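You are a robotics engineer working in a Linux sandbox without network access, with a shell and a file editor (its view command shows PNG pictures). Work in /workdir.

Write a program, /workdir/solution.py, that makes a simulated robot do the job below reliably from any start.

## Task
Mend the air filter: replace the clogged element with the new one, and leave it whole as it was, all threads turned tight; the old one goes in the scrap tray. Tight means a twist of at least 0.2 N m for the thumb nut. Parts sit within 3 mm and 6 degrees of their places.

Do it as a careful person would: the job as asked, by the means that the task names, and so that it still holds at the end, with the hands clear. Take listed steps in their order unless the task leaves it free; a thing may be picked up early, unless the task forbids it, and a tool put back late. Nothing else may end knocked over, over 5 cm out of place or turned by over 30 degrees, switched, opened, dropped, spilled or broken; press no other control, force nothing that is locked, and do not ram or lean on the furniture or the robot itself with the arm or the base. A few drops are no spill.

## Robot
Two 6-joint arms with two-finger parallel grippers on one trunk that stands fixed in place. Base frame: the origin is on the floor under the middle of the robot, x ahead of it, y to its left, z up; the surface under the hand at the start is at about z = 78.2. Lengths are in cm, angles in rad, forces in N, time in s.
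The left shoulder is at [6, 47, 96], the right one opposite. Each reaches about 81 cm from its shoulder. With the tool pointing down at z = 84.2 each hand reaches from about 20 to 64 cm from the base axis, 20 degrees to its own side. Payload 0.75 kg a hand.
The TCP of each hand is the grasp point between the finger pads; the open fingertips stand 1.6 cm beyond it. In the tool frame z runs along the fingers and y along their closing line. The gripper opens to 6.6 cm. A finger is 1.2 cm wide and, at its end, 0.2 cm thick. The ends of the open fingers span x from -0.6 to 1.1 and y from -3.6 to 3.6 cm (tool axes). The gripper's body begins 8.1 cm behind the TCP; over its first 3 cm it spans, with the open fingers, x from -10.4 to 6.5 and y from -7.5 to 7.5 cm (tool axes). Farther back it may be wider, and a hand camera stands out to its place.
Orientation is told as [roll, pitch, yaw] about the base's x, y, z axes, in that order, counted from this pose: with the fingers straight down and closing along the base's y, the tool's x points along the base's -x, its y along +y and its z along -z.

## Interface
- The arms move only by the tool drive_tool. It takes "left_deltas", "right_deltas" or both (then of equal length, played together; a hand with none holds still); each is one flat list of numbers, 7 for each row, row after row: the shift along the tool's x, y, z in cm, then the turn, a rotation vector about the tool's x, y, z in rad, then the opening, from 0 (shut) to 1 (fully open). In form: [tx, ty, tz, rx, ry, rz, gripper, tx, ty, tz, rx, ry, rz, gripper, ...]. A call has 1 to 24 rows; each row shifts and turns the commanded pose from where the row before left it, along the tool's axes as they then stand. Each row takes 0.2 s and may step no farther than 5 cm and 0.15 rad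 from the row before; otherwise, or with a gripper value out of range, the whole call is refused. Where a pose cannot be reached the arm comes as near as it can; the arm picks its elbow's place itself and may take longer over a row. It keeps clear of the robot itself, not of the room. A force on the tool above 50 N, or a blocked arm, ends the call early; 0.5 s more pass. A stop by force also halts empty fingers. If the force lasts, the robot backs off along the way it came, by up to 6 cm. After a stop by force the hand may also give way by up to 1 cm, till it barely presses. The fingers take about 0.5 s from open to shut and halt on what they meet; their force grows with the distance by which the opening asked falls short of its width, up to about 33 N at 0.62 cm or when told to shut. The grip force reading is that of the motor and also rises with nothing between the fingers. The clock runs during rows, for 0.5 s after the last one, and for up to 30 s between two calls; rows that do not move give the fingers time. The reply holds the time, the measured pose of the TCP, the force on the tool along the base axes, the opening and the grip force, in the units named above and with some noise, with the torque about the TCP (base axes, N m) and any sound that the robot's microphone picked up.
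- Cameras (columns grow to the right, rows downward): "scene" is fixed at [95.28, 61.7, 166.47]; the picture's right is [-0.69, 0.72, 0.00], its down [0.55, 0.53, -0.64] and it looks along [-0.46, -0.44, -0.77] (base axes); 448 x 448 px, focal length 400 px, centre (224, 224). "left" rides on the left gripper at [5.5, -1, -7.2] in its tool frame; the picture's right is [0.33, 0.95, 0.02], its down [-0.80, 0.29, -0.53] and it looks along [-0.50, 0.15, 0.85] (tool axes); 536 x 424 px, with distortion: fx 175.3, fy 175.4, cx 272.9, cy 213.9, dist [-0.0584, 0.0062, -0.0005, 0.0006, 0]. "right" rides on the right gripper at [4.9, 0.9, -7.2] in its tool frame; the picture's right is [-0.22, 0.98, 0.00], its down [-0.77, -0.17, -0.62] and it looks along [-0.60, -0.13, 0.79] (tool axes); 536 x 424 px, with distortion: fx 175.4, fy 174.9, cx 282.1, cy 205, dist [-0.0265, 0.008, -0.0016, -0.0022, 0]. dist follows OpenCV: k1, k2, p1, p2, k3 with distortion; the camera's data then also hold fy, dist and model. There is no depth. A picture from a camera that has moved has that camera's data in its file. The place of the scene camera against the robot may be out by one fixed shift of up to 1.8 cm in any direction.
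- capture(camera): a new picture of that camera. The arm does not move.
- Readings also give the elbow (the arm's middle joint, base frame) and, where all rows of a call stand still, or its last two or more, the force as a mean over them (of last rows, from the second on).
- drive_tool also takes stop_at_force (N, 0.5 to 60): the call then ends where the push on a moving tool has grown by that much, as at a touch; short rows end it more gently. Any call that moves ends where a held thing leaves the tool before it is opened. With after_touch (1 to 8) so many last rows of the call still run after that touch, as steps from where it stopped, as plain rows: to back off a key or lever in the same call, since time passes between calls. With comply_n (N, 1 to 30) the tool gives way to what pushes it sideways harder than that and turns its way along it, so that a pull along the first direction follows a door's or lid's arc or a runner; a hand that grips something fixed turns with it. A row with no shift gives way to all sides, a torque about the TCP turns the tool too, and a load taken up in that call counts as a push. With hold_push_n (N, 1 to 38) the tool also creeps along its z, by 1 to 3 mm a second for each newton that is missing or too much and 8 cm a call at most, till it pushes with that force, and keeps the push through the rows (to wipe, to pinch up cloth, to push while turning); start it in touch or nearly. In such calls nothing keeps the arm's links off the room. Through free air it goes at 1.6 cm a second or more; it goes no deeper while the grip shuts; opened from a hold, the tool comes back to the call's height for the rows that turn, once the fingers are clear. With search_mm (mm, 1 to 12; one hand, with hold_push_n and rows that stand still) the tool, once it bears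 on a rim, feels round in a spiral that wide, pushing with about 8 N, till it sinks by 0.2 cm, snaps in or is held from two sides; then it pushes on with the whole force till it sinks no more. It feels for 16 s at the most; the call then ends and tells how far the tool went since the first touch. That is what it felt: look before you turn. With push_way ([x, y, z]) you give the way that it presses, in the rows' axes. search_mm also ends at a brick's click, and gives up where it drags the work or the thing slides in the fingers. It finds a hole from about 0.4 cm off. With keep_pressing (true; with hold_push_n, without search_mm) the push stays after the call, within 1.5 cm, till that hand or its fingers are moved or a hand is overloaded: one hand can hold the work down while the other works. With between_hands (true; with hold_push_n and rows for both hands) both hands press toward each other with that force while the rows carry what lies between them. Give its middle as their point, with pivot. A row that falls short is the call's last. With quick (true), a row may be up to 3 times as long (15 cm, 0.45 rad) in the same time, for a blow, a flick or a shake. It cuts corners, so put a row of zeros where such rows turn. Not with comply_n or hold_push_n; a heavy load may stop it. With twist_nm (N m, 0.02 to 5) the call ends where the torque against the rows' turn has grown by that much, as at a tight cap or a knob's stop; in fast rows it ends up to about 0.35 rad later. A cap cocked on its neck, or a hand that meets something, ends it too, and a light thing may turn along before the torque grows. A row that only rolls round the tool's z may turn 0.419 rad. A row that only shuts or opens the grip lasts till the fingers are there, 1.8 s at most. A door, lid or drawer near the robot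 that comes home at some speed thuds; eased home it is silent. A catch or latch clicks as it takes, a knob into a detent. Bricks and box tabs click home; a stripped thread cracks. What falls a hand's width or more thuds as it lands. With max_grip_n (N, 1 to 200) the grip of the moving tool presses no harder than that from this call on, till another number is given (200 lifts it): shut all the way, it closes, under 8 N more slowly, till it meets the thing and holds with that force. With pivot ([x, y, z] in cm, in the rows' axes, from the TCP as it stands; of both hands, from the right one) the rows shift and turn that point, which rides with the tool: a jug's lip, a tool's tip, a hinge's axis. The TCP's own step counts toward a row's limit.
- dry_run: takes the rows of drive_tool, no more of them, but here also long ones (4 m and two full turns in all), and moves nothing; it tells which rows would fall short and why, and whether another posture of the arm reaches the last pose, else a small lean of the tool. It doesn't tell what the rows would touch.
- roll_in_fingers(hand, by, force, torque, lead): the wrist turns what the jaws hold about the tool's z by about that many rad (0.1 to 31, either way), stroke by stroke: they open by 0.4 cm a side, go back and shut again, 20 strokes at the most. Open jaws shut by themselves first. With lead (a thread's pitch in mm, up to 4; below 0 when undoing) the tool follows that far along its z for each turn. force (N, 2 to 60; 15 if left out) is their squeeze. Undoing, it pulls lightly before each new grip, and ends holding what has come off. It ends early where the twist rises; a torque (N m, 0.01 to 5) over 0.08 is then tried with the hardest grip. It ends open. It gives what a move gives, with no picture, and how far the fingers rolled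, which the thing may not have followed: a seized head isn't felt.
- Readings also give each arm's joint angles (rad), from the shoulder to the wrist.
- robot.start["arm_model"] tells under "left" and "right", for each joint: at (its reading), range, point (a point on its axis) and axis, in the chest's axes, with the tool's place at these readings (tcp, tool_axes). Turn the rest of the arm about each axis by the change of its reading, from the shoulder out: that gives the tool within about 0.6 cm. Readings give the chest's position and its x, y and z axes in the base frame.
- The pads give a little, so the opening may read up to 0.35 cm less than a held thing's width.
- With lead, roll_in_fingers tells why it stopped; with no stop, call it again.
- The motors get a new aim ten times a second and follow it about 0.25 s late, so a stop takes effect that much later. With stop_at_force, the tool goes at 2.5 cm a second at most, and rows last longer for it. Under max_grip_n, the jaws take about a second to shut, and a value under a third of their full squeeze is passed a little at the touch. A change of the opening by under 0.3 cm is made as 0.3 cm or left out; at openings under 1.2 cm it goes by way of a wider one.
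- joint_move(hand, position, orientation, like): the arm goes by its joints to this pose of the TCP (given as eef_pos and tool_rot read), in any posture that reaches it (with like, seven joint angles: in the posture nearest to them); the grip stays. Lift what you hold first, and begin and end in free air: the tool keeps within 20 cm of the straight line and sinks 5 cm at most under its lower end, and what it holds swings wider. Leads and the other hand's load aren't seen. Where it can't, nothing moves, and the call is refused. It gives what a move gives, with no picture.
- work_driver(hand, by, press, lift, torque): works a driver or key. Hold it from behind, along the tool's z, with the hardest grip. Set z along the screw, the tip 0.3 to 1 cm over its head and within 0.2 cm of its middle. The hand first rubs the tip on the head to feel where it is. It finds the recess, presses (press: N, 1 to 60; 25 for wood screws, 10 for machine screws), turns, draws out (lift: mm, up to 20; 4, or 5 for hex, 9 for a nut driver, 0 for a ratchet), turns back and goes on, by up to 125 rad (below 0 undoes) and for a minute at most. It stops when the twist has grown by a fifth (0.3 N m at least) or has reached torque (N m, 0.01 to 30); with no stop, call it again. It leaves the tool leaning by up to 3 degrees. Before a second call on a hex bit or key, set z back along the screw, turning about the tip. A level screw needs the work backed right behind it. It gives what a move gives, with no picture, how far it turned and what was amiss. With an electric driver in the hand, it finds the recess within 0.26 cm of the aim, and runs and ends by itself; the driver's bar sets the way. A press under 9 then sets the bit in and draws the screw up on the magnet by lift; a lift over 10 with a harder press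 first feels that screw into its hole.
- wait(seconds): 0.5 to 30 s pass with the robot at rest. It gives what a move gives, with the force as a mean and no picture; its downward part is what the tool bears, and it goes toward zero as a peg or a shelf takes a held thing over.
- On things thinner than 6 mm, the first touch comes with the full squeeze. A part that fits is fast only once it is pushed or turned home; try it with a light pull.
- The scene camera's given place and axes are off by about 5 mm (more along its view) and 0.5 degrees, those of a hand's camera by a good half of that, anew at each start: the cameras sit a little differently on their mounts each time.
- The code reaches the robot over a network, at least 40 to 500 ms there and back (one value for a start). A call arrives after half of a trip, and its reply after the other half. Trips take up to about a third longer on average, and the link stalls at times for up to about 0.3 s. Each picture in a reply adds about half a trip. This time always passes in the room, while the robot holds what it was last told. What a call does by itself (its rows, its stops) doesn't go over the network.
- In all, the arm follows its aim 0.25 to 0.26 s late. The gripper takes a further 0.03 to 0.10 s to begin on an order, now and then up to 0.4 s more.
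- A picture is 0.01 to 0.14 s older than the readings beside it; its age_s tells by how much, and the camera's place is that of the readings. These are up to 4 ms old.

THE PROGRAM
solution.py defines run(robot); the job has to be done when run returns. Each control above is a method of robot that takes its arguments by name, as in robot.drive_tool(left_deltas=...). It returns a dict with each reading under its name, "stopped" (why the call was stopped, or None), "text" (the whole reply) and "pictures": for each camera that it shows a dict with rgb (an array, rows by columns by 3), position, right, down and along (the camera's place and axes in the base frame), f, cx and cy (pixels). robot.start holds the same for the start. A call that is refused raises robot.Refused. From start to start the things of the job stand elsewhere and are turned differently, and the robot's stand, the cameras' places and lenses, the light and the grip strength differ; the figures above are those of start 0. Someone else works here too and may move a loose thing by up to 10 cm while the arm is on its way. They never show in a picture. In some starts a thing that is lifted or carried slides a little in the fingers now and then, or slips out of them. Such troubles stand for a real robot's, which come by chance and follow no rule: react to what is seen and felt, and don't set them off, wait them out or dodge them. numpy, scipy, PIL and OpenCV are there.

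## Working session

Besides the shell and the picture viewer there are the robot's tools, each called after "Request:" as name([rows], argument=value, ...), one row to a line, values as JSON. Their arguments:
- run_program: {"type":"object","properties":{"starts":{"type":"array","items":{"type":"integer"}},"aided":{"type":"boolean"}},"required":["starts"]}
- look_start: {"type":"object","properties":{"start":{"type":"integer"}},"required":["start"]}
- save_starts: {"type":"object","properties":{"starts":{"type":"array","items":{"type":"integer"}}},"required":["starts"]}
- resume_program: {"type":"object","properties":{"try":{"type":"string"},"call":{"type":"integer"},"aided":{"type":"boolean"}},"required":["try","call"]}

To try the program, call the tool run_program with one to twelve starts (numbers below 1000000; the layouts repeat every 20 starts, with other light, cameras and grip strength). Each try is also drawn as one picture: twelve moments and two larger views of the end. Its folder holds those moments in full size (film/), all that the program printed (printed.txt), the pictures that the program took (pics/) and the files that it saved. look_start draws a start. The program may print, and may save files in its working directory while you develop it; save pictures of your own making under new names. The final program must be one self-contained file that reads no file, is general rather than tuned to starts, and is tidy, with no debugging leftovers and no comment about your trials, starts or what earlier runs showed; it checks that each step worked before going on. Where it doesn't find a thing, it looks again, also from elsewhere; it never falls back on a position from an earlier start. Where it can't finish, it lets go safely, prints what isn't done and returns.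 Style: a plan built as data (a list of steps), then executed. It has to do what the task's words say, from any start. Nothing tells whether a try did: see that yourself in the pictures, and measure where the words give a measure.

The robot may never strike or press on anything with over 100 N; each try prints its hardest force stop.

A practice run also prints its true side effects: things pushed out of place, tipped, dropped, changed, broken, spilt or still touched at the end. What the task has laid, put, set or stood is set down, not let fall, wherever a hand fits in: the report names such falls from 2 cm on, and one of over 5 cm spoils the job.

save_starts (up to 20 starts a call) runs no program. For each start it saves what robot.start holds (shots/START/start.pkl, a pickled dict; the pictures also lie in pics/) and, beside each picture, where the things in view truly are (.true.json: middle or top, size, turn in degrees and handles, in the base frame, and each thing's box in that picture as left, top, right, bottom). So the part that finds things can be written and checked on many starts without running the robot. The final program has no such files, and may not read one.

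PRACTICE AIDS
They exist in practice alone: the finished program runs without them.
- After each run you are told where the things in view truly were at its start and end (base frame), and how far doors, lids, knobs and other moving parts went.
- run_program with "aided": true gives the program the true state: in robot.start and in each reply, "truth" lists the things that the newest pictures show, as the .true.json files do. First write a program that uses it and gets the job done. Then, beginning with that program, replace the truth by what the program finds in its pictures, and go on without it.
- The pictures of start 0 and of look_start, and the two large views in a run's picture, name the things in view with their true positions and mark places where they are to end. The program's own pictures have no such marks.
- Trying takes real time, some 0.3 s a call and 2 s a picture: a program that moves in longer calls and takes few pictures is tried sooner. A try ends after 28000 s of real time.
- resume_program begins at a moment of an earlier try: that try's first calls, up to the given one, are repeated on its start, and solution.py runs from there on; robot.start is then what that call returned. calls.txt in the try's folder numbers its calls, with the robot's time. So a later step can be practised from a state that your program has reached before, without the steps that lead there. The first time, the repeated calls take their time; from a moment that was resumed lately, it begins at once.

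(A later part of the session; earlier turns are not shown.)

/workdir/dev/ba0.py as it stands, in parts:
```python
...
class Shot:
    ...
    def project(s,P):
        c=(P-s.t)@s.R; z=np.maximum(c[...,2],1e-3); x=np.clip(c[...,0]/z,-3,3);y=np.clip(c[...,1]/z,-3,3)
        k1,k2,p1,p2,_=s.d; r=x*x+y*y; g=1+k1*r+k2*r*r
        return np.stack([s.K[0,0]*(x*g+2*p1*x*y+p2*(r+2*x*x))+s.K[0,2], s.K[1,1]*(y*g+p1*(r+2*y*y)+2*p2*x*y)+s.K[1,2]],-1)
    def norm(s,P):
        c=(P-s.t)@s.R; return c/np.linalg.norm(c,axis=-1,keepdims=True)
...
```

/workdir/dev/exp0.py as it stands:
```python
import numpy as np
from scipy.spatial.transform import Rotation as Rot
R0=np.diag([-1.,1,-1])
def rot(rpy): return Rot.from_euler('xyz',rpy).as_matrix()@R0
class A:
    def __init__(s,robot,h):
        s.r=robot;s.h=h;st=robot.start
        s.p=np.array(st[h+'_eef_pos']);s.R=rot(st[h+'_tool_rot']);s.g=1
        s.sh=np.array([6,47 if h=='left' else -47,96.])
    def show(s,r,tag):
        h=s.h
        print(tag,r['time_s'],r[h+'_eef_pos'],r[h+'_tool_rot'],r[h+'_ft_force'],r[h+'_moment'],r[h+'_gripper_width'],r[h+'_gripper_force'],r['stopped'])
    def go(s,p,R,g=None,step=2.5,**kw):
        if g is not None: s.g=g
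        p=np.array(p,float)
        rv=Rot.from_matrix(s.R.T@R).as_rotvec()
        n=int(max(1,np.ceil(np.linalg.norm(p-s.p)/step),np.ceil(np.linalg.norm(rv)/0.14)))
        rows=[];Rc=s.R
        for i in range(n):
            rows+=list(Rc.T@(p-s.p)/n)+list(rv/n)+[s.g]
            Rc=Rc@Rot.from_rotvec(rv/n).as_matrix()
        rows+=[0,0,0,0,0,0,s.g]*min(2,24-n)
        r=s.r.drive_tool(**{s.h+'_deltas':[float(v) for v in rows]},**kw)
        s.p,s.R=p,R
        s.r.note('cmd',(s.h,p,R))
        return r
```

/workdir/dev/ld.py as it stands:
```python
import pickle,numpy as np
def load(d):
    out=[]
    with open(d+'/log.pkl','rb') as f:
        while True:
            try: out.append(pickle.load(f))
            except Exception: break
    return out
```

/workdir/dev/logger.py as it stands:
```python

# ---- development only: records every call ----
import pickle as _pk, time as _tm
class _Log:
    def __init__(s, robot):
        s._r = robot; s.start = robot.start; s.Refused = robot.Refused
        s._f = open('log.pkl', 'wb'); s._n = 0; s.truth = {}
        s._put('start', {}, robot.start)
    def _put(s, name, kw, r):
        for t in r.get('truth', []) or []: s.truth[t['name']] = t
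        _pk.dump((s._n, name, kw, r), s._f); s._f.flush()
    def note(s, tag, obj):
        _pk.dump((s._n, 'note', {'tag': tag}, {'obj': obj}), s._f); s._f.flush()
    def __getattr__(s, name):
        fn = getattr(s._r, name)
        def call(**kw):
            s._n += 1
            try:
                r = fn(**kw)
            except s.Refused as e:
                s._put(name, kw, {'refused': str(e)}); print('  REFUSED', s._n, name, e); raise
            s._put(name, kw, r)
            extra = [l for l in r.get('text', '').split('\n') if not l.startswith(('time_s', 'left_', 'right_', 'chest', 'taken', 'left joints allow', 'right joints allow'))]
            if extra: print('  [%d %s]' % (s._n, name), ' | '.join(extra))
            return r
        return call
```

```bash
cd /workdir && cat > dev/kin0.py <<'EOF'
def Rx(a): c,s=np.cos(a),np.sin(a); return np.array([[1,0,0],[0,c,-s],[0,s,c]])
def Ry(a): c,s=np.cos(a),np.sin(a); return np.array([[c,0,s],[0,1,0],[-s,0,c]])
def Rz(a): c,s=np.cos(a),np.sin(a); return np.array([[c,-s,0],[s,c,0],[0,0,1]])
FL=np.array([[0,0,1.],[0,1,0],[-1,0,0]]);L3=19.97
SG={'left':np.array([-1,1,1,-1,1,-1.]),'right':np.ones(6)}
SH={'left':np.array([6,47,96.]),'right':np.array([6,-47,96.])}
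def fk(h,q):
    R=Rz(q[0]);F=R@Ry(q[1]+q[2]-np.pi/2);T=F@Rx(q[3])@Ry(q[4])@Rx(q[5])@FL
    return SH[h]+R@Ry(q[1])@[6,0,30]+30*F[:,0]+L3*T[:,2],T
def ik(h,p,T):
    w=p-L3*T[:,2]-SH[h];az=np.arctan2(w[1],w[0]);d=np.linalg.norm(w);L1=np.hypot(6,30)
    el=np.arcsin(w[2]/d);a=np.arccos(min(1,(L1**2+d*d-900)/(2*L1*d)));b=np.arccos(min(1,(900+d*d-L1**2)/(60*d)))
    q1=np.arctan2(30,6)-el-a;q2=np.pi/2-q1-(el-b)
    M=(Rz(az)@Ry(b-el)).T@T@FL.T
    return np.array([az,q1,q2,np.arctan2(M[1,0],-M[2,0]),np.arccos(M[0,0]),np.arctan2(M[0,1],M[0,2])])
def joints(r,h): return SG[h]*np.array(r[h+'_joint angles'])[[0,1,3,4,5,6]]
EOF
cat > dev/e2.py <<'EOF'
def run(robot):
    robot=_Log(robot)
    for h,sg,P in (('right',-1,(42,-10,97)),('left',1,(38,16,96))):
        a=A(robot,h)
        robot.joint_move(hand=h,position=[33,sg*20,106],orientation=[0,0,0]);a.p=np.array([33,sg*20,106.]);a.R=rot([0,0,0])
        if h=='right':
            robot.joint_move(hand='left',position=[28,24,108],orientation=[0,0,0])
        a.go(P,a.R);q0=ik(h,a.p,a.R)
        seq=list(range(0,8))+list(range(8,-8,-1))+list(range(-8,9))+[0,8,0,-8,0,4,-4,5,-5,6,-6,7,-7,0]
        for k in seq:
            q=q0+k*np.array([.002,.002,-.003,.004,.004,.004])
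            r=a.go(*fk(h,q));robot.note('q',(h,q))
            if h=='right': robot.capture(camera=h)
        for k in range(3):
            robot.wait(seconds=10);robot.note('q',(h,q))
            if h=='right': robot.capture(camera=h)
        a.go([30,sg*24,106],a.R)
EOF
cat dev/exp0.py dev/kin0.py dev/logger.py dev/e2.py > solution.py
cat > dev/an2.py <<'EOF'
import sys,pickle,numpy as np
sys.path.insert(0,'/workdir/dev')
from ba0 import *
exec(open('/workdir/dev/kin0.py').read())
for d in sys.argv[1:]:
    S,st=pickle.load(open(d+'/ba.pkl','rb'));D=[]
    for hi,h in enumerate(('right','left')):
        M=st['arm_model'][h];print(fk(h,SG[h]*np.array(M['at'])[[0,1,3,4,5,6]])[0]-M['tcp'])
        SS=[s for s in S if s['h']==h]
        tm=np.mean([s['Rt'].T@(s['t0']-s['p']) for s in SS],0);Rm=Rot.from_matrix([s['Rt'].T@s['R0'] for s in SS]).mean().as_matrix()
        for s in SS:
            Rk=s['R0']@Rm.T;pk=s['t0']-Rk@tm;D.append((hi,h,ik(h,pk,Rk),tm,Rm,s))
    for sagp in (1e-6,.03):
        pr=np.r_[np.tile(np.r_[[.05]*6,[1.5]*3,[.3]*3,[.006]*3,[sagp]*3],2),.05]
        def res(x):
            o=[]
            for hi,h,q,tm,Rm,s in D:
                v=x[18*hi:18*hi+18];qq=q+v[:6]
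                e=np.pi/2-q[1]-q[2];t3=np.cos(e-q[4]);t2=np.cos(e)+.25*t3;t1=np.cos(1.373-q[1])+.6*t2
                qq[[1,2,4]]+=v[15:18]*[t1,t2,t3]
                p,R=fk(h,qq);t=p+v[6:9]+R@(tm+v[9:12]);Rc=R@Rot.from_rotvec(v[12:15]).as_matrix()@Rm
                o+=[(t-([40,0,78]+(s['t']-[40,0,78])*(1+x[-1])))/.02,Rot.from_matrix(Rc@s['R'].T).as_rotvec()/.0005]
            return np.r_[np.concatenate(o),x/pr]
        f=least_squares(res,np.zeros(37),x_scale=pr);x=f.x;r=f.fun[:-37].reshape(-1,6)*[.02,.02,.02,.029,.029,.029]
        print(d,'res',(10*r.std(0)).round(3),'scale %.4f'%x[-1])
        for v in (x[:18],x[18:36]): print('  dq',np.degrees(v[:6]),'base',v[6:9],'cam',v[9:12],np.degrees(v[12:15]),'sag',np.degrees(v[15:]))
EOF
python3 dev/an2.py runs/004_start0 runs/004_start3 runs/004_start7
```

```text
[ 0.02  0.03 96.  ]
[ 0.01 -0.03 95.98]
runs/004_start0 res [0.11 0.11 0.14 0.29 0.22 0.24] scale 0.0002
  dq [ 1.44  0.32 -0.38 -0.14 -0.18  0.28] base [ 0.95 -0.7   0.04] cam [ 0.43  0.08 -0.21] [-0.28  0.17  0.  ] sag [ 0. -0. -0.]
  dq [ 0.85  0.13 -0.27  1.37  1.57 -0.24] base [-0.52 -0.77 -0.14] cam [-0.09  0.01  0.06] [ 0.05  0.09 -0.  ] sag [-0. -0. -0.]
runs/004_start0 res [0.1  0.12 0.13 0.27 0.2  0.25] scale 0.0002
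  dq [ 1.44  0.18  0.38 -0.14 -0.14  0.28] base [ 0.96 -0.69 -0.03] cam [ 0.43  0.08 -0.25] [-0.28  0.17  0.  ] sag [ 0.1  -0.78  0.14]
  dq [ 0.86  0.25 -0.68  1.37  1.54 -0.24] base [-0.53 -0.76 -0.11] cam [-0.09  0.01  0.07] [ 0.05  0.09 -0.  ] sag [-0.08  0.41 -0.15]
[ 0.01  0.03 95.99]
[ 0.03 -0.02 96.01]
runs/004_start3 res [0.17 0.18 0.39 0.66 0.3  0.5 ] scale -0.0099
  dq [ 1.01  0.05  0.05 -0.45 -0.34  2.2 ] base [ 0.65 -0.54  0.08] cam [0.14 0.08 0.37] [-0.07 -0.19  0.03] sag [ 0. -0. -0.]
  dq [-0.25  0.4   0.16  3.89  1.97  0.99] base [-0.06 -0.85  0.2 ] cam [ 0.03 -0.16 -0.05] [-0.12 -0.02  0.03] sag [ 0. -0. -0.]
runs/004_start3 res [0.16 0.18 0.34 0.6  0.23 0.51] scale -0.0099
  dq [ 1.01 -0.03  0.25 -0.45 -0.32  2.2 ] base [ 0.66 -0.54  0.04] cam [0.14 0.08 0.35] [-0.07 -0.19  0.03] sag [ 0.04 -0.2   0.01]
  dq [-0.25 -0.1   2.37  3.9   2.12  1.01] base [-0.02 -0.88 -0.07] cam [ 0.03 -0.16 -0.19] [-0.11 -0.    0.03] sag [ 0.32 -2.26  0.25]
[ 0.01  0.04 96.  ]
[ 0.02 -0.04 96.  ]
runs/004_start7 res [0.11 0.12 0.14 0.23 0.23 0.15] scale 0.0063
  dq [-0.18  0.09 -0.4  -0.06  0.35  1.74] base [-0.18  0.22 -0.07] cam [ 0.09 -0.21 -0.22] [-0.14  0.08  0.05] sag [-0.  0. -0.]
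  dq [ 0.05  0.01 -0.07 -0.74 -0.19 -0.6 ] base [ 0.09  0.23 -0.01] cam [-0.02 -0.21 -0.04] [0.09 0.23 0.02] sag [-0.  0.  0.]
runs/004_start7 res [0.11 0.12 0.13 0.23 0.23 0.15] scale 0.0063
  dq [-0.18  0.12 -0.59 -0.06  0.35  1.74] base [-0.18  0.22 -0.06] cam [ 0.09 -0.21 -0.21] [-0.14  0.08  0.05] sag [-0.02  0.2  -0.06]
  dq [ 0.05  0.03  0.03 -0.75 -0.21 -0.6 ] base [0.08 0.23 0.  ] cam [-0.02 -0.21 -0.03] [0.08 0.23 0.02] sag [-0.01 -0.11  0.07]
```

Request:
run_program(starts=[3], aided=true)

```text
start 3: the program ran to its end; ended at 258 s after 181 calls; force stops 0; side effects: none; picture: runs/005_start3/film.png
truly, at the start (base frame, cm): air filter base middle [37.9, 10.4, 84.7], turned -27.0 degrees; new element middle [39.0, 32.8, 82.0], turned 95.0 degrees; element retainer middle [37.9, 10.4, 88.2], turned -27.0 degrees; filter bowl middle [37.9, 10.4, 86.0], turned -27.0 degrees; thumb nut middle [37.9, 10.4, 90.2], turned -27.0 degrees; clogged element middle [37.9, 10.4, 84.9], turned -27.0 degrees; scrap top [41.9, -10.1, 79.1], turned -99.0 degrees; scrap tray middle [41.9, -10.1, 80.2], turned -99.0 degrees; spares board middle [35.5, 31.7, 79.1], turned -75.0 degrees
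truly, at the end (base frame, cm): air filter base middle [37.9, 10.4, 84.7], turned -27.0 degrees; new element middle [39.0, 32.8, 82.0], turned 95.0 degrees; element retainer middle [37.9, 10.4, 88.2], turned -27.0 degrees; filter bowl middle [37.9, 10.4, 86.0], turned -27.0 degrees; thumb nut middle [37.9, 10.4, 90.2], turned -27.0 degrees; clogged element middle [37.9, 10.4, 84.9], turned -27.0 degrees; scrap top [41.9, -10.1, 79.1], turned -99.0 degrees; spares board middle [35.5, 31.7, 79.1], turned -75.0 degrees; scrap tray middle [41.9, -10.1, 80.2], turned -99.0 degrees; used cotton swab middle [64.4, 31.2, 78.8], turned -81.0 degrees; airbrush needle stop middle [65.3, -18.0, 79.2], turned to 0.0 degrees (shut 0.0, open 360.0); airbrush middle [65.3, -24.5, 79.5], turned -78.0 degrees
truly, parts that move: airbrush needle stop turns from 0 (shut) to 360 (open) degrees: 0 at the start, 0 to 0 on the way, 0 at the end
```

```bash
cd /workdir && cat > dev/an3.py <<'EOF'
import sys,pickle,numpy as np
sys.path.insert(0,'/workdir/dev')
from ba0 import *
exec(open('/workdir/dev/kin0.py').read())
np.set_printoptions(precision=1,suppress=True,linewidth=200,formatter={'float':lambda v:'%5.1f'%v})
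L=load(sys.argv[1]);q0={};rec=[]
for n,name,kw,r in L:
    if 'left_eef_pos' in r: last=r
    if name=='note' and kw['tag']=='q':
        h,q=r['obj'];q0.setdefault(h,q);rec.append([h,q,last,None])
    if name=='capture': rec[-1][3]=Shot(r['pictures']['right'])
rr=[r for r in rec if r[3]]
tm=np.mean([rot(r[2]['right_tool_rot']).T@(r[3].t-r[2]['right_eef_pos']) for r in rr],0);Rm=Rot.from_matrix([rot(r[2]['right_tool_rot']).T@r[3].R for r in rr]).mean().as_matrix()
print(q0)
for i,(h,q,r,s) in enumerate(rec):
    if h=='left' and i%3: continue
    o=[h[0],'%3d'%round((q-q0[h])[0]/.002),1000*(joints(r,h)-q0[h])]
    if s: Rk=s.R@Rm.T;o.append(1000*(ik(h,s.t-Rk@tm,Rk)-q0[h]))
    print(*o)
EOF
python3 dev/an3.py runs/005_start3
```

```text
{'right': array([  0.8,   0.6,   1.0,   0.0,   1.5,   0.8]), 'left': array([ -0.8,   0.3,   1.5,   0.0,   1.4,  -0.8])}
r   0 [ -8.1  12.1   8.9   0.0   4.4 -10.1] [ -8.2  10.3  10.2  -0.9   4.2  -9.2]
r   1 [ -5.1  12.1   8.9   0.0   4.4  -7.1] [ -4.7   9.5  12.1  -1.0   3.2  -5.8]
r   2 [ -3.1  18.1  -1.1   9.0  11.4  -0.1] [ -3.3  16.2   2.1   7.5  10.0   1.8]
r   3 [ -1.1  19.1  -1.1   9.0  17.4   3.9] [ -1.2  17.2   2.8   8.2  14.6   4.1]
r   4 [  1.9  19.1  -3.1   9.0  18.4   6.9] [  1.7  17.7   0.8   8.3  16.6   7.5]
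r   5 [  1.9  21.1  -5.1  19.0  24.4   6.9] [  1.6  19.2  -0.6  19.3  21.5   9.0]
r   6 [  6.9  21.1  -5.1  19.0  24.4  12.9] [  6.6  19.2  -0.2  19.5  21.2  13.7]
r   7 [  8.9  28.1 -14.1  23.0  32.4  24.9] [  8.7  26.7 -12.0  22.8  32.6  25.4]
r   8 [  8.9  28.1 -14.1  33.0  32.4  24.9] [  8.9  26.2 -10.6  33.0  31.7  25.3]
r   7 [  8.9  28.1 -14.1  30.0  31.4  24.9] [  9.1  26.8 -12.1  29.0  30.4  25.7]
r   6 [  8.9  28.1 -14.1  30.0  31.4  24.9] [  9.1  27.4 -11.4  28.9  30.0  25.7]
r   5 [  8.9  28.1 -14.1  23.0  24.4  19.9] [  9.2  27.4 -11.2  22.1  22.3  21.1]
r   4 [  8.9  28.1 -14.1  19.0  18.4  19.9] [  9.0  26.9 -10.3  18.9  17.4  21.1]
r   3 [  8.9  28.1  -7.1  16.0  11.4  12.9] [  9.1  26.4  -4.4  15.0  11.0  13.2]
r   2 [  6.9  28.1  -7.1  12.0  11.4  10.9] [  7.6  26.7  -4.8  11.3  10.8  12.2]
r   1 [  5.9  28.1  -7.1   7.0  11.4   8.9] [  4.7  26.8  -4.6   6.9  10.3   9.2]
r   0 [  1.9  28.1   5.9   5.0  -3.6  -3.1] [  1.9  26.5   8.0   4.1  -5.0  -2.9]
r  -1 [ -0.1  28.1   5.9   5.0  -3.6  -5.1] [  0.1  26.9   7.3   3.9  -4.9  -4.5]
r  -2 [ -0.1  28.1   6.9  -5.0  -7.6  -5.1] [  0.2  27.0   9.4  -6.2  -9.5  -4.6]
r  -3 [ -1.1  28.1   6.9  -7.0  -7.6  -8.1] [ -1.4  26.9   8.8  -7.8  -8.5  -7.2]
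r  -4 [ -5.1  28.1  12.9  -7.0 -10.6 -12.1] [ -5.5  26.6  15.0  -7.9 -12.2 -10.8]
r  -5 [ -5.1  26.1  15.9 -16.0 -16.6 -12.1] [ -5.8  24.9  17.7 -16.9 -17.8 -11.1]
r  -6 [ -8.1  26.1  15.9 -17.0 -21.6 -24.1] [ -8.6  25.1  18.6 -17.2 -22.6 -22.7]
r  -7 [ -8.1  23.1  24.9 -28.0 -24.6 -24.1] [ -8.7  20.5  26.4 -27.7 -25.0 -23.6]
r  -8 [-12.1  23.1  22.9 -28.0 -21.6 -29.1] [-12.3  20.9  25.2 -27.8 -22.2 -28.6]
r  -7 [-12.1  23.1  22.9 -28.0 -23.6 -29.1] [-12.3  20.9  25.5 -27.8 -23.6 -28.6]
r  -6 [-12.1  23.1  22.9 -28.0 -23.6 -29.1] [-12.3  20.9  25.5 -27.8 -23.7 -28.6]
r  -5 [-12.1  23.1  19.9 -19.0 -12.6 -22.1] [-12.1  20.7  22.0 -19.4 -14.3 -22.1]
r  -4 [-12.1  23.1  19.9 -19.0 -12.6 -22.1] [-12.1  20.7  22.0 -19.4 -14.3 -22.1]
r  -3 [-10.1  23.1  13.9 -16.0  -5.6 -21.1] [-10.2  20.0  17.6 -15.3  -6.7 -20.0]
r  -2 [ -8.1  23.1  13.9 -10.0  -3.6 -10.1] [ -8.7  20.3  16.8 -11.3  -3.9  -9.6]
r  -1 [ -7.1  23.1  13.9  -7.0  -0.6  -8.1] [ -6.7  20.4  16.8  -7.4  -1.8  -7.9]
r   0 [ -5.1  23.1  13.9  -3.0   1.4  -7.1] [ -4.9  20.7  15.8  -3.6   0.6  -6.3]
r   1 [ -3.1  23.1   6.9   0.0   6.4  -5.1] [ -3.0  20.3   9.5  -0.2   5.2  -4.4]
r   2 [ -0.1  23.1   1.9   2.0  13.4   8.9] [  1.0  20.3   4.8   1.6  11.9   8.7]
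r   3 [ -0.1  23.1  -3.1  12.0  18.4   8.9] [  1.4  20.8  -1.0  12.0  17.8   9.8]
r   4 [  1.9  23.1  -3.1  12.0  18.4   8.9] [  1.9  20.8  -0.9  12.0  17.7  10.7]
r   5 [  5.9  23.1  -3.1  12.0  18.4  13.9] [  6.2  19.7   1.0  12.4  16.7  14.6]
r   6 [  5.9  25.1  -8.1  23.0  27.4  15.9] [  6.7  22.3  -6.0  23.0  27.9  16.8]
r   7 [  8.9  25.1  -8.1  24.0  27.4  17.9] [  9.3  22.3  -5.7  23.1  27.5  18.6]
r   8 [ 12.9  30.1 -17.1  35.0  38.4  29.9] [ 12.0  28.6 -15.5  33.8  37.3  29.7]
r   0 [  3.9  30.1  -8.1   5.0  10.4   3.9] [  3.5  28.6  -5.6   5.5   8.7   5.0]
r   8 [ 10.9  30.1 -10.1  31.0  32.4  27.9] [ 10.3  28.2  -8.3  31.0  32.6  29.2]
r   0 [  3.9  30.1  -3.1   3.0   4.4   5.9] [  3.9  29.0  -1.0   3.1   4.4   5.4]
r  -8 [-12.1  18.1  34.9 -28.0 -38.6 -29.1] [-12.7  17.3  36.2 -28.6 -38.5 -29.2]
r   0 [ -3.1  18.1  19.9  -2.0  -2.6  -7.1] [ -3.9  15.7  21.8  -1.4  -4.0  -5.5]
r   4 [  5.9  18.1   8.9  17.0   8.4  10.9] [  4.9  16.2  11.6  16.3   6.6  11.7]
r  -4 [ -7.1  18.1  19.9 -10.0 -19.6 -15.1] [ -6.3  15.8  22.8 -10.3 -21.3 -14.4]
r   5 [  6.9  19.1   5.9  16.0  13.4  12.9] [  6.4  16.7  10.0  15.8  10.9  13.7]
r  -5 [ -7.1  19.1  13.9 -19.0 -16.6 -14.1] [ -6.5  17.3  17.2 -20.5 -17.1 -13.2]
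r   6 [  6.9  21.1  -0.1  26.0  18.4  13.9] [  6.4  18.6   3.7  25.6  16.9  14.7]
r  -6 [ -8.1  19.1  25.9 -21.0 -21.6 -21.1] [ -8.0  16.8  30.2 -21.1 -22.7 -20.9]
r   7 [ 12.9  18.1   8.9  28.0  18.4  20.9] [ 12.6  17.1  10.8  26.4  18.4  22.6]
r  -7 [ -8.1  19.1  13.9 -28.0 -17.6 -24.1] [ -9.1  17.5  15.7 -28.4 -19.4 -23.4]
r   0 [ -3.1  19.1   6.9   0.0   4.4  -3.1] [ -3.4  17.1   9.1  -0.4   4.0  -3.0]
r   0 [ -3.1  19.1   6.9   0.0   4.4  -3.1] [ -3.5  17.0   8.9  -0.3   4.2  -3.0]
r   0 [ -3.1  19.1   6.9   0.0   4.4  -3.1] [ -3.4  17.0   8.9  -0.4   4.1  -3.0]
r   0 [ -3.1  19.1   6.9   0.0   4.4  -3.1] [ -3.3  17.3   8.4  -0.3   4.3  -2.9]
l   2 [ -1.5  16.6   5.8   7.0  11.9  -0.5]
l   5 [  5.5  21.6  -4.2  19.0  23.9  13.5]
l   8 [ 10.5  27.6  -9.2  28.0  32.9  24.5]
l   5 [ 10.5  27.6 -11.2  21.0  20.9  25.5]
l   2 [  6.5  27.6  -4.2  10.0   6.9  13.5]
l  -1 [  3.5  25.6   9.8  -2.0  -7.1   1.5]
l  -4 [ -3.5  25.6   9.8 -14.0 -12.1 -10.5]
l  -7 [-10.5  16.6  21.8 -26.0 -28.1 -24.5]
l  -6 [-14.5  14.6  25.8 -26.0 -28.1 -28.5]
l  -3 [-12.5  14.6  26.8 -16.0 -16.1 -19.5]
l   0 [ -5.5  13.6   9.8   2.0   4.9  -3.5]
l   3 [ -0.5  16.6   2.8  12.0  16.9   8.5]
l   6 [  6.5  23.6  -6.2  23.0  27.9  19.5]
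l   0 [  3.5  28.6  -2.2   2.0   4.9  -0.5]
l  -8 [-15.5  20.6  16.8 -31.0 -26.1 -29.5]
l  -4 [ -1.5  20.6  11.8 -16.0 -16.1 -12.5]
l   6 [ 10.5  23.6  -2.2  17.0  16.9  22.5]
l  -7 [-12.5  16.6  21.8 -24.0 -28.1 -24.5]
l   0 [ -3.5  16.6  12.8  -5.0  -0.1  -1.5]
```

```bash
cd /workdir && cat > dev/an4.py <<'EOF'
import sys,pickle,numpy as np
sys.path.insert(0,'/workdir/dev')
from ba0 import *
from PIL import Image
CAM={(0,'right'):([0.43,0.08,-0.23],[-0.28,0.17,0]),(0,'left'):([-0.09,0.01,0.06],[0.05,0.09,0]),(3,'right'):([0.14,0.08,0.36],[-0.07,-0.19,0.03]),(3,'left'):([0.03,-0.16,-0.1],[-0.12,-0.02,0.03]),(7,'right'):([0.09,-0.21,-0.22],[-0.14,0.08,0.05]),(7,'left'):([-0.02,-0.21,-0.04],[0.09,0.23,0.02])}
V=[]
for n in (0,3,7):
    S,st=pickle.load(open(f'runs/004_start{n}/ba.pkl','rb'))
    for h in ('right','left'):
        SS=[s for s in S if s['h']==h]
        tm=np.mean([s['Rt'].T@(s['t0']-s['p']) for s in SS],0);Rm=Rot.from_matrix([s['Rt'].T@s['R0'] for s in SS]).mean().as_matrix()
        for s in SS[14:]:
            v=Shot.__new__(Shot);v.__dict__=dict(s);v.t=tm+CAM[n,h][0];v.R=Rot.from_rotvec(np.radians(CAM[n,h][1])).as_matrix()@Rm;V.append(v)
if __name__=='__main__':
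  ims=[]
  for v in (V[0],V[2],V[4],V[25],V[27],V[29]):
    im=(255*(v.rgb/255.)**.55).astype(np.uint8);im=cv2.resize(im,None,fx=2,fy=2,interpolation=cv2.INTER_CUBIC)
    for sg in (1,-1):
        for x,z in ((-.6,1.6),(.6,1.6),(0,0),(1.1,0),(2,-3),(-2,-3)):
            u=v.project(np.array([x,sg*v.w/2,z]))*2+.5;cv2.circle(im,tuple(np.round(u).astype(int)),2,(255,0,0) if z else (0,255,0),-1)
    ims.append(im[300:800,240:860])
  Image.fromarray(np.vstack([np.hstack(ims[:3]),np.hstack(ims[3:])])).save('pics/a.png')
EOF
python3 dev/an4.py
```

```text
(no output)
```

View /workdir/pics/a.png

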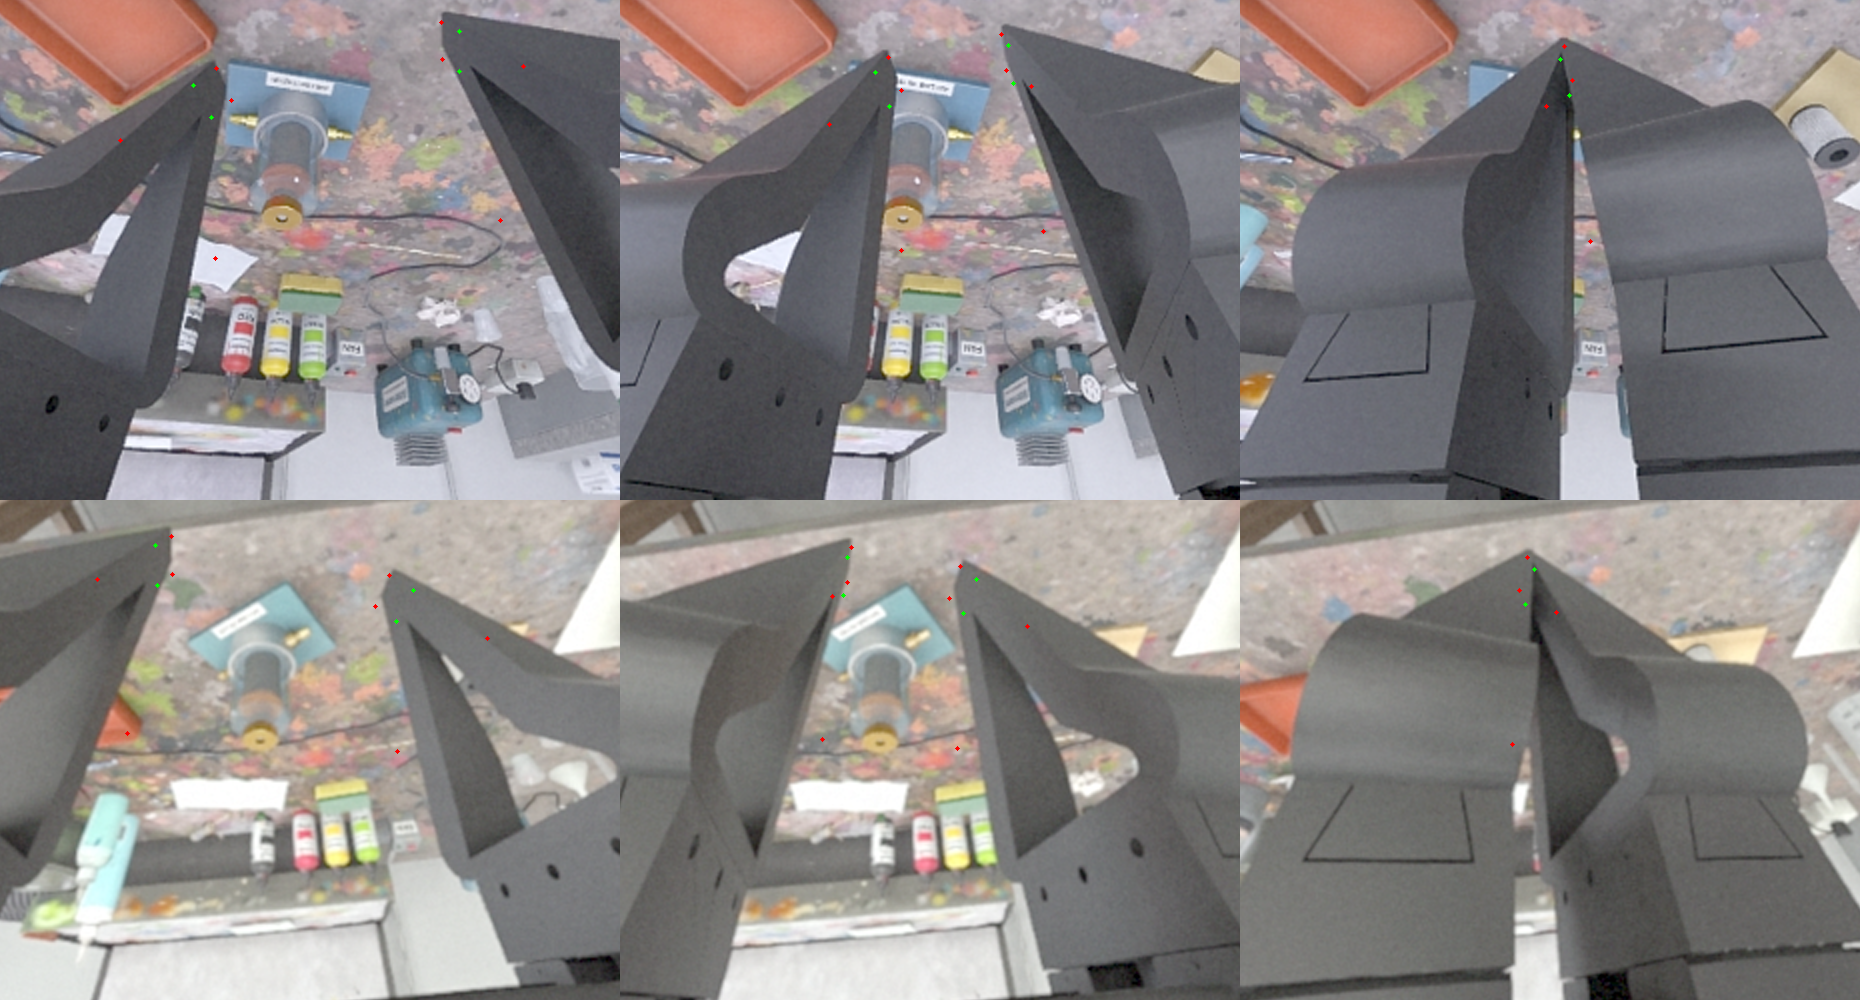

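```bash
cd /workdir && cat > dev/an5.py <<'EOF'
import sys
sys.path.insert(0,'/workdir/dev')
from an4 import *
xs=np.arange(-2.5,5,.1);ys=np.arange(-.8,5,.1);zs=np.arange(-8.5,2.5,.1)
G=np.stack(np.meshgrid(xs,ys,zs,indexing='ij'),-1).reshape(-1,3)
out=np.zeros(len(G));seen=np.zeros(len(G));MS=[]
for v in V:
    mx=cv2.blur(v.rgb.max(2),(2,2));u=v.project(np.array([1.5,v.w/2+.5,-2.]));ref=np.median(mx[350:410,100:450][mx[350:410,100:450]<110])
    m=(mx<ref*1.5+28).astype(np.uint8);m=cv2.morphologyEx(m,cv2.MORPH_CLOSE,np.ones((3,3)));MS.append(m)
    for sg in (1,-1):
        P=G*[1,sg,1]+[0,sg*v.w/2,0];u=np.round(v.project(P)).astype(int);ok=(u[:,0]>=0)&(u[:,0]<536)&(u[:,1]>=0)&(u[:,1]<424)&(((P-v.t)@v.R)[:,2]>.1)
        out[ok]+=1-m[u[ok,1],u[ok,0]];seen+=ok
pickle.dump(MS,open('dev/fm.pkl','wb'))
occ=((out<=.05*seen)&(seen>15)).reshape(len(xs),len(ys),len(zs))
for k in range(len(zs)-1,0,-4):
    o=occ[:,:,k]
    if o.any():
        print('z %.1f x %.1f..%.1f y %.1f..%.1f'%(zs[k],*xs[o.any(1)][[0,-1]],*ys[o.any(0)][[0,-1]]),'  inner y at x=0,1,2:',[round(ys[o[i]][0],1) if o[i].any() else None for i in (25,35,45)])
a=np.hstack([occ.sum(1).T,occ.sum(0).T]);a=cv2.resize((np.minimum(a,20)*10+50*(a>0)).astype(np.uint8),None,fx=4,fy=4,interpolation=0)
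cv2.imwrite('pics/a.png',np.hstack([a[:424],MS[0]*255,MS[27]*255]))
EOF
python3 dev/an5.py
```

```text
z 2.4 x -2.5..-0.1 y 0.4..3.4   inner y at x=0,1,2: [None, None, None]
z 2.0 x -2.5..0.3 y 0.2..3.6   inner y at x=0,1,2: [np.float64(0.3), None, None]
z 1.6 x -2.5..0.7 y 0.1..4.1   inner y at x=0,1,2: [np.float64(0.1), None, None]
z 1.2 x -2.5..0.9 y -0.0..4.5   inner y at x=0,1,2: [np.float64(0.1), None, None]
z 0.8 x -2.5..1.0 y -0.0..4.9   inner y at x=0,1,2: [np.float64(0.1), np.float64(0.1), None]
z 0.4 x -2.5..1.1 y 0.1..4.9   inner y at x=0,1,2: [np.float64(0.1), np.float64(0.1), None]
z -0.0 x -2.5..1.3 y 0.1..4.9   inner y at x=0,1,2: [np.float64(0.1), np.float64(0.1), None]
z -0.4 x -2.5..1.4 y 0.1..4.9   inner y at x=0,1,2: [np.float64(0.2), np.float64(0.1), None]
z -0.8 x -2.5..1.5 y 0.1..4.9   inner y at x=0,1,2: [np.float64(0.2), np.float64(0.1), None]
z -1.2 x -2.5..1.7 y 0.1..4.9   inner y at x=0,1,2: [np.float64(0.2), np.float64(0.1), None]
z -1.6 x -2.5..1.8 y 0.1..4.9   inner y at x=0,1,2: [np.float64(0.2), np.float64(0.2), None]
z -2.0 x -2.5..2.0 y 0.1..4.9   inner y at x=0,1,2: [np.float64(0.3), np.float64(0.2), np.float64(0.1)]
z -2.4 x -2.5..2.1 y 0.1..4.4   inner y at x=0,1,2: [np.float64(0.3), np.float64(0.3), np.float64(0.1)]
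z -2.8 x -2.5..2.2 y 0.2..4.1   inner y at x=0,1,2: [np.float64(0.3), np.float64(0.3), np.float64(0.2)]
z -3.2 x -2.5..2.3 y 0.2..3.8   inner y at x=0,1,2: [np.float64(0.4), np.float64(0.4), np.float64(0.2)]
z -3.6 x -2.5..2.5 y 0.2..3.3   inner y at x=0,1,2: [np.float64(0.4), np.float64(0.4), np.float64(0.2)]
z -4.0 x -2.5..2.6 y -0.0..3.2   inner y at x=0,1,2: [np.float64(0.4), np.float64(0.6), np.float64(0.3)]
z -4.4 x -2.5..2.7 y -0.1..3.5   inner y at x=0,1,2: [np.float64(0.5), np.float64(1.1), np.float64(0.1)]
z -4.8 x -2.5..2.9 y -0.2..4.6   inner y at x=0,1,2: [np.float64(0.5), np.float64(2.5), np.float64(0.3)]
z -5.2 x -2.5..3.2 y -0.8..4.6   inner y at x=0,1,2: [np.float64(0.5), np.float64(2.0), np.float64(0.6)]
z -5.6 x -2.5..2.7 y 0.3..4.8   inner y at x=0,1,2: [np.float64(0.6), np.float64(0.8), np.float64(0.7)]
z -6.0 x -2.5..2.8 y 0.2..4.9   inner y at x=0,1,2: [np.float64(0.6), np.float64(0.2), np.float64(0.4)]
z -6.4 x -2.5..2.3 y 0.1..4.4   inner y at x=0,1,2: [np.float64(0.6), np.float64(0.6), np.float64(1.0)]
z -6.8 x -2.5..1.8 y 0.7..4.5   inner y at x=0,1,2: [np.float64(0.7), np.float64(0.7), None]
z -7.2 x -2.5..3.0 y 0.4..4.9   inner y at x=0,1,2: [np.float64(0.7), np.float64(0.7), None]
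```

View /workdir/pics/a.png

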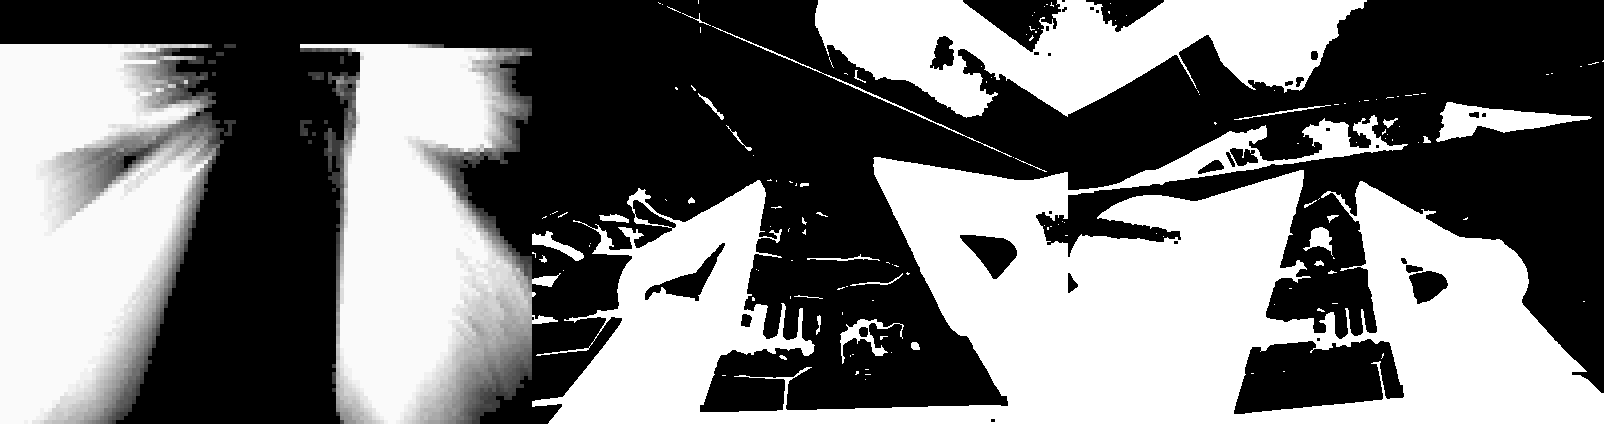

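```bash
mkdir -p /workdir/src && cd /workdir && cat > src/a_geom.py <<'EOF'
"""Replace the clogged element of an air filter with two soft, imprecise arms.

The hand cameras first map the bench top, which calibrates both arms.  The parts are
then located by fitting their outlines, and the steps of PLAN are carried out and checked
one by one.  Lengths are in cm, angles in rad; poses are 4 x 4 matrices in the base frame.
"""
import itertools

import cv2
import numpy as np
from scipy.optimize import least_squares
from scipy.spatial.transform import Rotation

UP = np.array([0.0, 0.0, 1.0])


class Failure(Exception):
    """A step did not work."""


# ---------------------------------------------------------------- geometry

def unit(v):
    return v / (np.linalg.norm(v, axis=-1, keepdims=True) + 1e-12)


def norm(v):
    return np.linalg.norm(v, axis=-1)


def angle_between(a, b):
    return float(np.arccos(np.clip(a @ b, -1, 1)))


def rot_x(a):
    c, s = np.cos(a), np.sin(a)
    return np.array([[1, 0, 0], [0, c, -s], [0, s, c]])


def rot_y(a):
    c, s = np.cos(a), np.sin(a)
    return np.array([[c, 0, s], [0, 1, 0], [-s, 0, c]])


def rot_z(a):
    c, s = np.cos(a), np.sin(a)
    return np.array([[c, -s, 0], [s, c, 0], [0, 0, 1]])


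def turn(vector):
    return cv2.Rodrigues(np.array(vector, float))[0]


def turn_vector(matrix):
    return Rotation.from_matrix(matrix).as_rotvec()


def turn_onto(a, b):
    """The shortest turn that takes the direction a to the direction b."""
    across = np.cross(a, b)
    if norm(across) < 1e-9:
        across = np.cross(a, [0.6, 0.8, 0.0])
    return turn(unit(across) * angle_between(a, b))


def pose(position=(0, 0, 0), axes=np.eye(3)):
    matrix = np.eye(4)
    matrix[:3, :3], matrix[:3, 3] = axes, position
    return matrix


def inverse(p):
    return pose(-p[:3, :3].T @ p[:3, 3], p[:3, :3].T)


def apply(p, points):
    return np.asarray(points, float) @ p[:3, :3].T + p[:3, 3]


def shifted(p, by):
    return pose(p[:3, 3] + by, p[:3, :3])


def blend(a, b, share):
    swing = turn_vector(a[:3, :3].T @ b[:3, :3])
    return pose(a[:3, 3] + share * (b[:3, 3] - a[:3, 3]), a[:3, :3] @ turn(share * swing))


def gap(a, b):
    """Shift and turn (base axes) that lead from pose a to pose b."""
    return np.r_[b[:3, 3] - a[:3, 3], turn_vector(b[:3, :3] @ a[:3, :3].T)]


def nudged(p, by):
    return pose(p[:3, 3] + by[:3], turn(by[3:]) @ p[:3, :3])


FINGERS_DOWN = np.diag([-1.0, 1.0, -1.0])


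def hand_axes(heading, lean=0.0, spin=0.0):
    """Fingers down, leaning toward the heading, and spun about their own direction."""
    return rot_z(heading) @ rot_y(-lean) @ FINGERS_DOWN @ rot_z(spin)


EOF
cat > src/b_view.py <<'EOF'
# ---------------------------------------------------------------- pictures

# Convex pieces of one finger in tool axes, with y counted outward from its pad.
FINGER = [np.array(piece) for piece in (
    [(-0.6, 0.05, 1.6), (0.7, 0.0, 1.6), (0.7, 0.3, 1.6), (2.55, 0.15, -3.8), (2.55, 1.75, -3.8),
     (-0.6, 0.65, -7.0), (-0.6, 2.5, -7.0)],
    [(2.6, 0.1, -4.0), (3.0, 0.1, -4.7), (3.0, 1.9, -4.7), (2.6, 1.9, -4.0), (3.1, 2.2, -5.6),
     (2.3, 0.4, -8.1), (2.3, 2.8, -8.1), (-0.6, 0.7, -8.1), (-0.6, 2.8, -8.1)])]


class View:
    """A picture with its camera; a hand's view also knows its arm's state."""

    def __init__(self, picture):
        self.rgb = np.ascontiguousarray(picture['rgb'])
        self.image = cv2.GaussianBlur(self.rgb.astype(np.float32), (0, 0), 0.6)
        self.focal = np.array([picture['f'], picture.get('fy', picture['f'])])
        self.centre = np.array([picture['cx'], picture['cy']]) - 0.5
        self.lens = np.array(picture.get('dist', np.zeros(5)), float)[:4]
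        axes = np.array([picture['right'], picture['down'], picture['along']]).T
        self.told = pose(picture['position'], Rotation.from_matrix(axes).as_matrix())
        self.pose = self.told.copy()
        self.clear = np.ones(self.rgb.shape[:2], np.uint8)
        self.arm = self.joints = self.tool = self.opening = None

    @property
    def eye(self):
        return self.pose[:3, 3]

    def directions(self, points):
        return unit(apply(inverse(self.pose), points))

    def pixels_of(self, local):
        depth = np.maximum(local[..., 2], np.hypot(local[..., 0], local[..., 1]) / 3 + 1e-6)
        x, y = local[..., 0] / depth, local[..., 1] / depth
        k1, k2, p1, p2 = self.lens
        r = x * x + y * y
        swell = 1 + k1 * r + k2 * r * r
        bent = np.stack([x * swell + 2 * p1 * x * y + p2 * (r + 2 * x * x),
                         y * swell + p1 * (r + 2 * y * y) + 2 * p2 * x * y], -1)
        return np.where(local[..., 2:] > 0, bent * self.focal + self.centre, -1e3)

    def project(self, points):
        return self.pixels_of(apply(inverse(self.pose), points))

    def sees(self, pixels):
        return sample(self.clear, pixels, cv2.INTER_NEAREST) > 0

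    def mask_fingers(self, mount, margin):
        covered = np.zeros_like(self.clear)
        shares = np.linspace(0, 1, 6)[:, None, None, None]
        for piece, side in itertools.product(FINGER, (1, -1)):
            corners = (piece + [0, self.opening / 2, 0]) * [1, side, 1]
            points = (corners[:, None] * shares + corners[None] * (1 - shares)).reshape(-1, 3)
            local = apply(inverse(mount), points)
            outline = self.pixels_of(local[local[:, 2] > 0.05]).round().astype(np.int32)
            cv2.fillConvexPoly(covered, cv2.convexHull(outline), 1)
        covered[[0, -1]] = covered[:, [0, -1]] = 1
        self.clear = 1 - cv2.dilate(covered, disc(margin))


def disc(radius):
    size = 2 * int(round(radius)) + 1
    return cv2.getStructuringElement(cv2.MORPH_ELLIPSE, (size, size))


def sample(image, pixels, mode=cv2.INTER_LINEAR):
    """The image's values at an array of pixels of any shape; zero outside."""
    count = pixels.size // 2
    grid = np.zeros((count // 1024 + 1, 1024, 2), np.float32)
    grid.reshape(-1, 2)[:count] = pixels.reshape(-1, 2)
    values = cv2.remap(image, grid, None, mode).reshape((-1,) + image.shape[2:])
    return values[:count].reshape(pixels.shape[:-1] + image.shape[2:])


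EOF
cat > dev/t1.py <<'EOF'
import sys
sys.path.insert(0,'/workdir/dev')
from an4 import V,Image
exec(open('src/a_geom.py').read()+open('src/b_view.py').read())
ims=[]
for v in (V[0],V[2],V[13],V[25],V[27],V[17]):
    w=View(dict(rgb=v.rgb,f=v.K[0,0],fy=v.K[1,1],cx=v.K[0,2]+.5,cy=v.K[1,2]+.5,dist=v.d,right=v.R[:,0],down=v.R[:,1],along=v.R[:,2],position=v.t));w.opening=v.w;w.mask_fingers(w.pose,0)
    im=(255*(v.rgb/255.)**.55).astype(np.uint8);im[(cv2.dilate(w.clear,disc(1))-w.clear)>0]=(255,0,0);ims.append(im[100:])
Image.fromarray(np.vstack([np.hstack(ims[:3]),np.hstack(ims[3:])])).save('pics/a.png')
EOF
python3 dev/t1.py
```

```text
(no output)
```

View /workdir/pics/a.png

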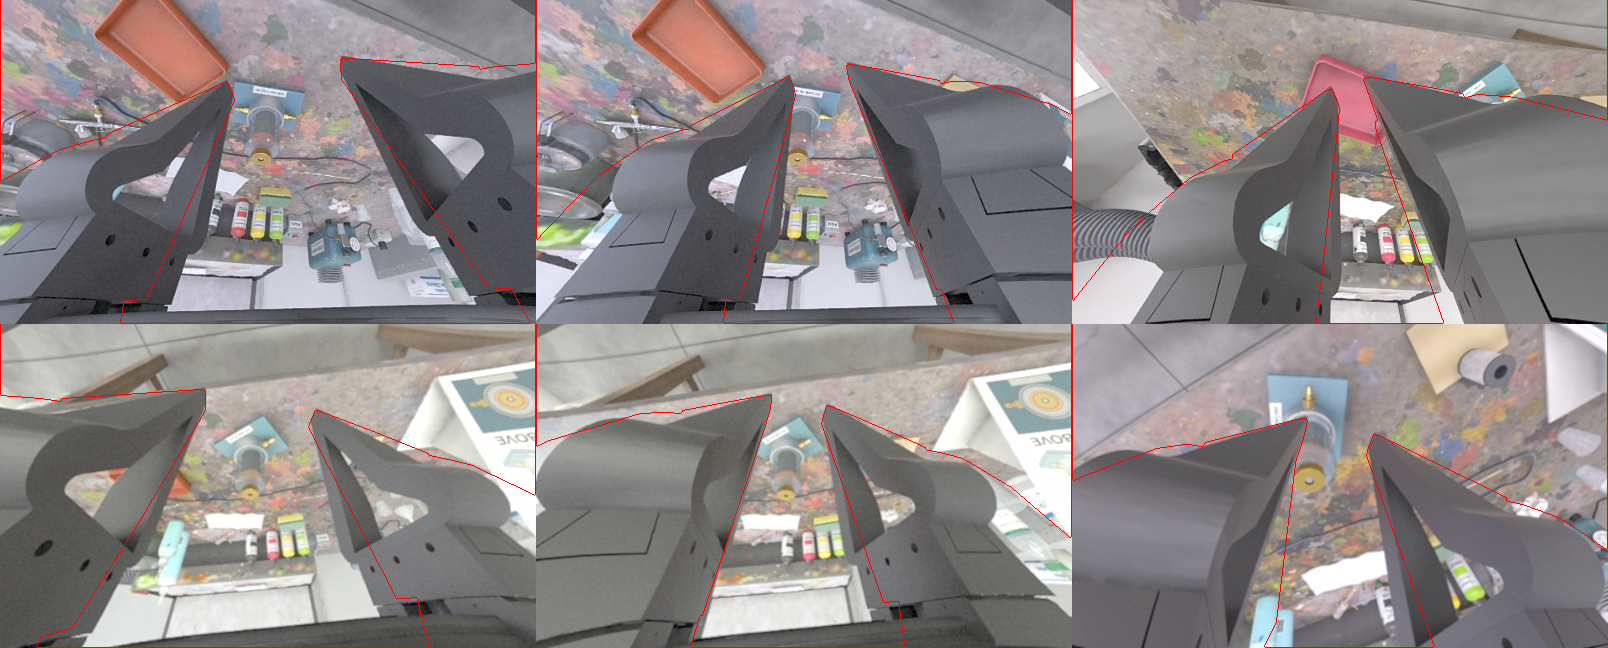

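```bash
cd /workdir && cat > dev/t2.py <<'EOF'
import sys,pickle
sys.path.insert(0,'/workdir/dev')
from an4 import V,Image
from scipy.ndimage import binary_fill_holes
exec(open('src/a_geom.py').read()+open('src/b_view.py').read())
W=[];MS=[]
for v in V:
    w=View(dict(rgb=v.rgb,f=v.K[0,0],fy=v.K[1,1],cx=v.K[0,2]+.5,cy=v.K[1,2]+.5,dist=v.d,right=v.R[:,0],down=v.R[:,1],along=v.R[:,2],position=v.t));w.opening=v.w;w.mask_fingers(w.pose,0);W.append(w)
    mx=w.image.max(2);ref=np.percentile(mx[cv2.dilate(w.clear,disc(10))==0],70)
    m=(mx<ref+28).astype(np.uint8);m=cv2.morphologyEx(m,cv2.MORPH_OPEN,disc(2));m|=cv2.dilate(w.clear,disc(22))==0;MS.append(binary_fill_holes(m))
x=np.array([-.6,.05,1.6,.7,0,.3, 2.55,.15,1.75,-3.8, -1.7,.2,-4.5, 2.6,-4,3,-4.7,1.9,2.2,3.1,.1])
def setf(x):
    FINGER[0]=np.array([(x[0],x[1],x[2]),(x[3],x[4],x[2]),(x[3],x[5],x[2]),(x[6],x[7],x[9]),(x[6],x[8],x[9]),(x[10],x[11],x[12]),(x[10],2,x[12])])
    FINGER[1]=np.array([(x[13],x[20],x[14]),(x[15],x[20],x[16]),(x[15],x[17],x[16]),(x[13],x[17],x[14]),(x[19],x[18],-5.6),(2.3,.4,-8.1),(2.3,2.8,-8.1),(-1.2,.4,-8.1),(-1.2,2.8,-8.1),(x[10],x[11],x[12])])
wt=np.zeros((424,536));wt[100:330,150:400]=1;wt[100:220]=1;wt[140:250,200:360]=3
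def cost(x):
    setf(x);c=0
    for w,m in zip(W,MS):
        if w.opening<1: continue
        w.mask_fingers(w.pose,0);c+=wt[(w.clear>0)&m].sum()*1.5+wt[(w.clear==0)&~m].sum()
    return c
x0=x.copy();f=lambda x:cost(x)+1500*((x-x0)**2).sum();c=f(x)
for st in (.2,.1,.1,.05):
    for k in range(len(x)):
        for sg in (1,-1):
            y=x.copy();y[k]+=sg*st;d=f(y)
            if d<c: c,x=d,y;break
setf(x);print([np.round(p,2).tolist() for p in FINGER])
ims=[]
for k in (0,2,13,25,27,17):
    w=W[k];w.mask_fingers(w.pose,0)
    im=(255*(w.rgb/255.)**.55).astype(np.uint8);im[(cv2.dilate(w.clear,disc(1))-w.clear)>0]=(255,0,0);ims.append(im[100:330,100:450])
Image.fromarray(np.vstack([np.hstack(ims[:3]),np.hstack(ims[3:])])).save('pics/a.png')
EOF
python3 dev/t2.py
```

```text
[[[-0.6, 0.2, 1.85], [0.7, 0.0, 1.85], [0.7, 0.2, 1.85], [2.25, 0.5, -3.95], [2.25, 2.1, -3.95], [-1.85, 0.4, -4.45], [-1.85, 2.0, -4.45]], [[2.4, -0.15, -4.2], [2.85, -0.15, -4.7], [2.85, 2.35, -4.7], [2.4, 2.35, -4.2], [3.1, 2.3, -5.6], [2.3, 0.4, -8.1], [2.3, 2.8, -8.1], [-1.2, 0.4, -8.1], [-1.2, 2.8, -8.1], [-1.85, 0.4, -4.45]]]
```

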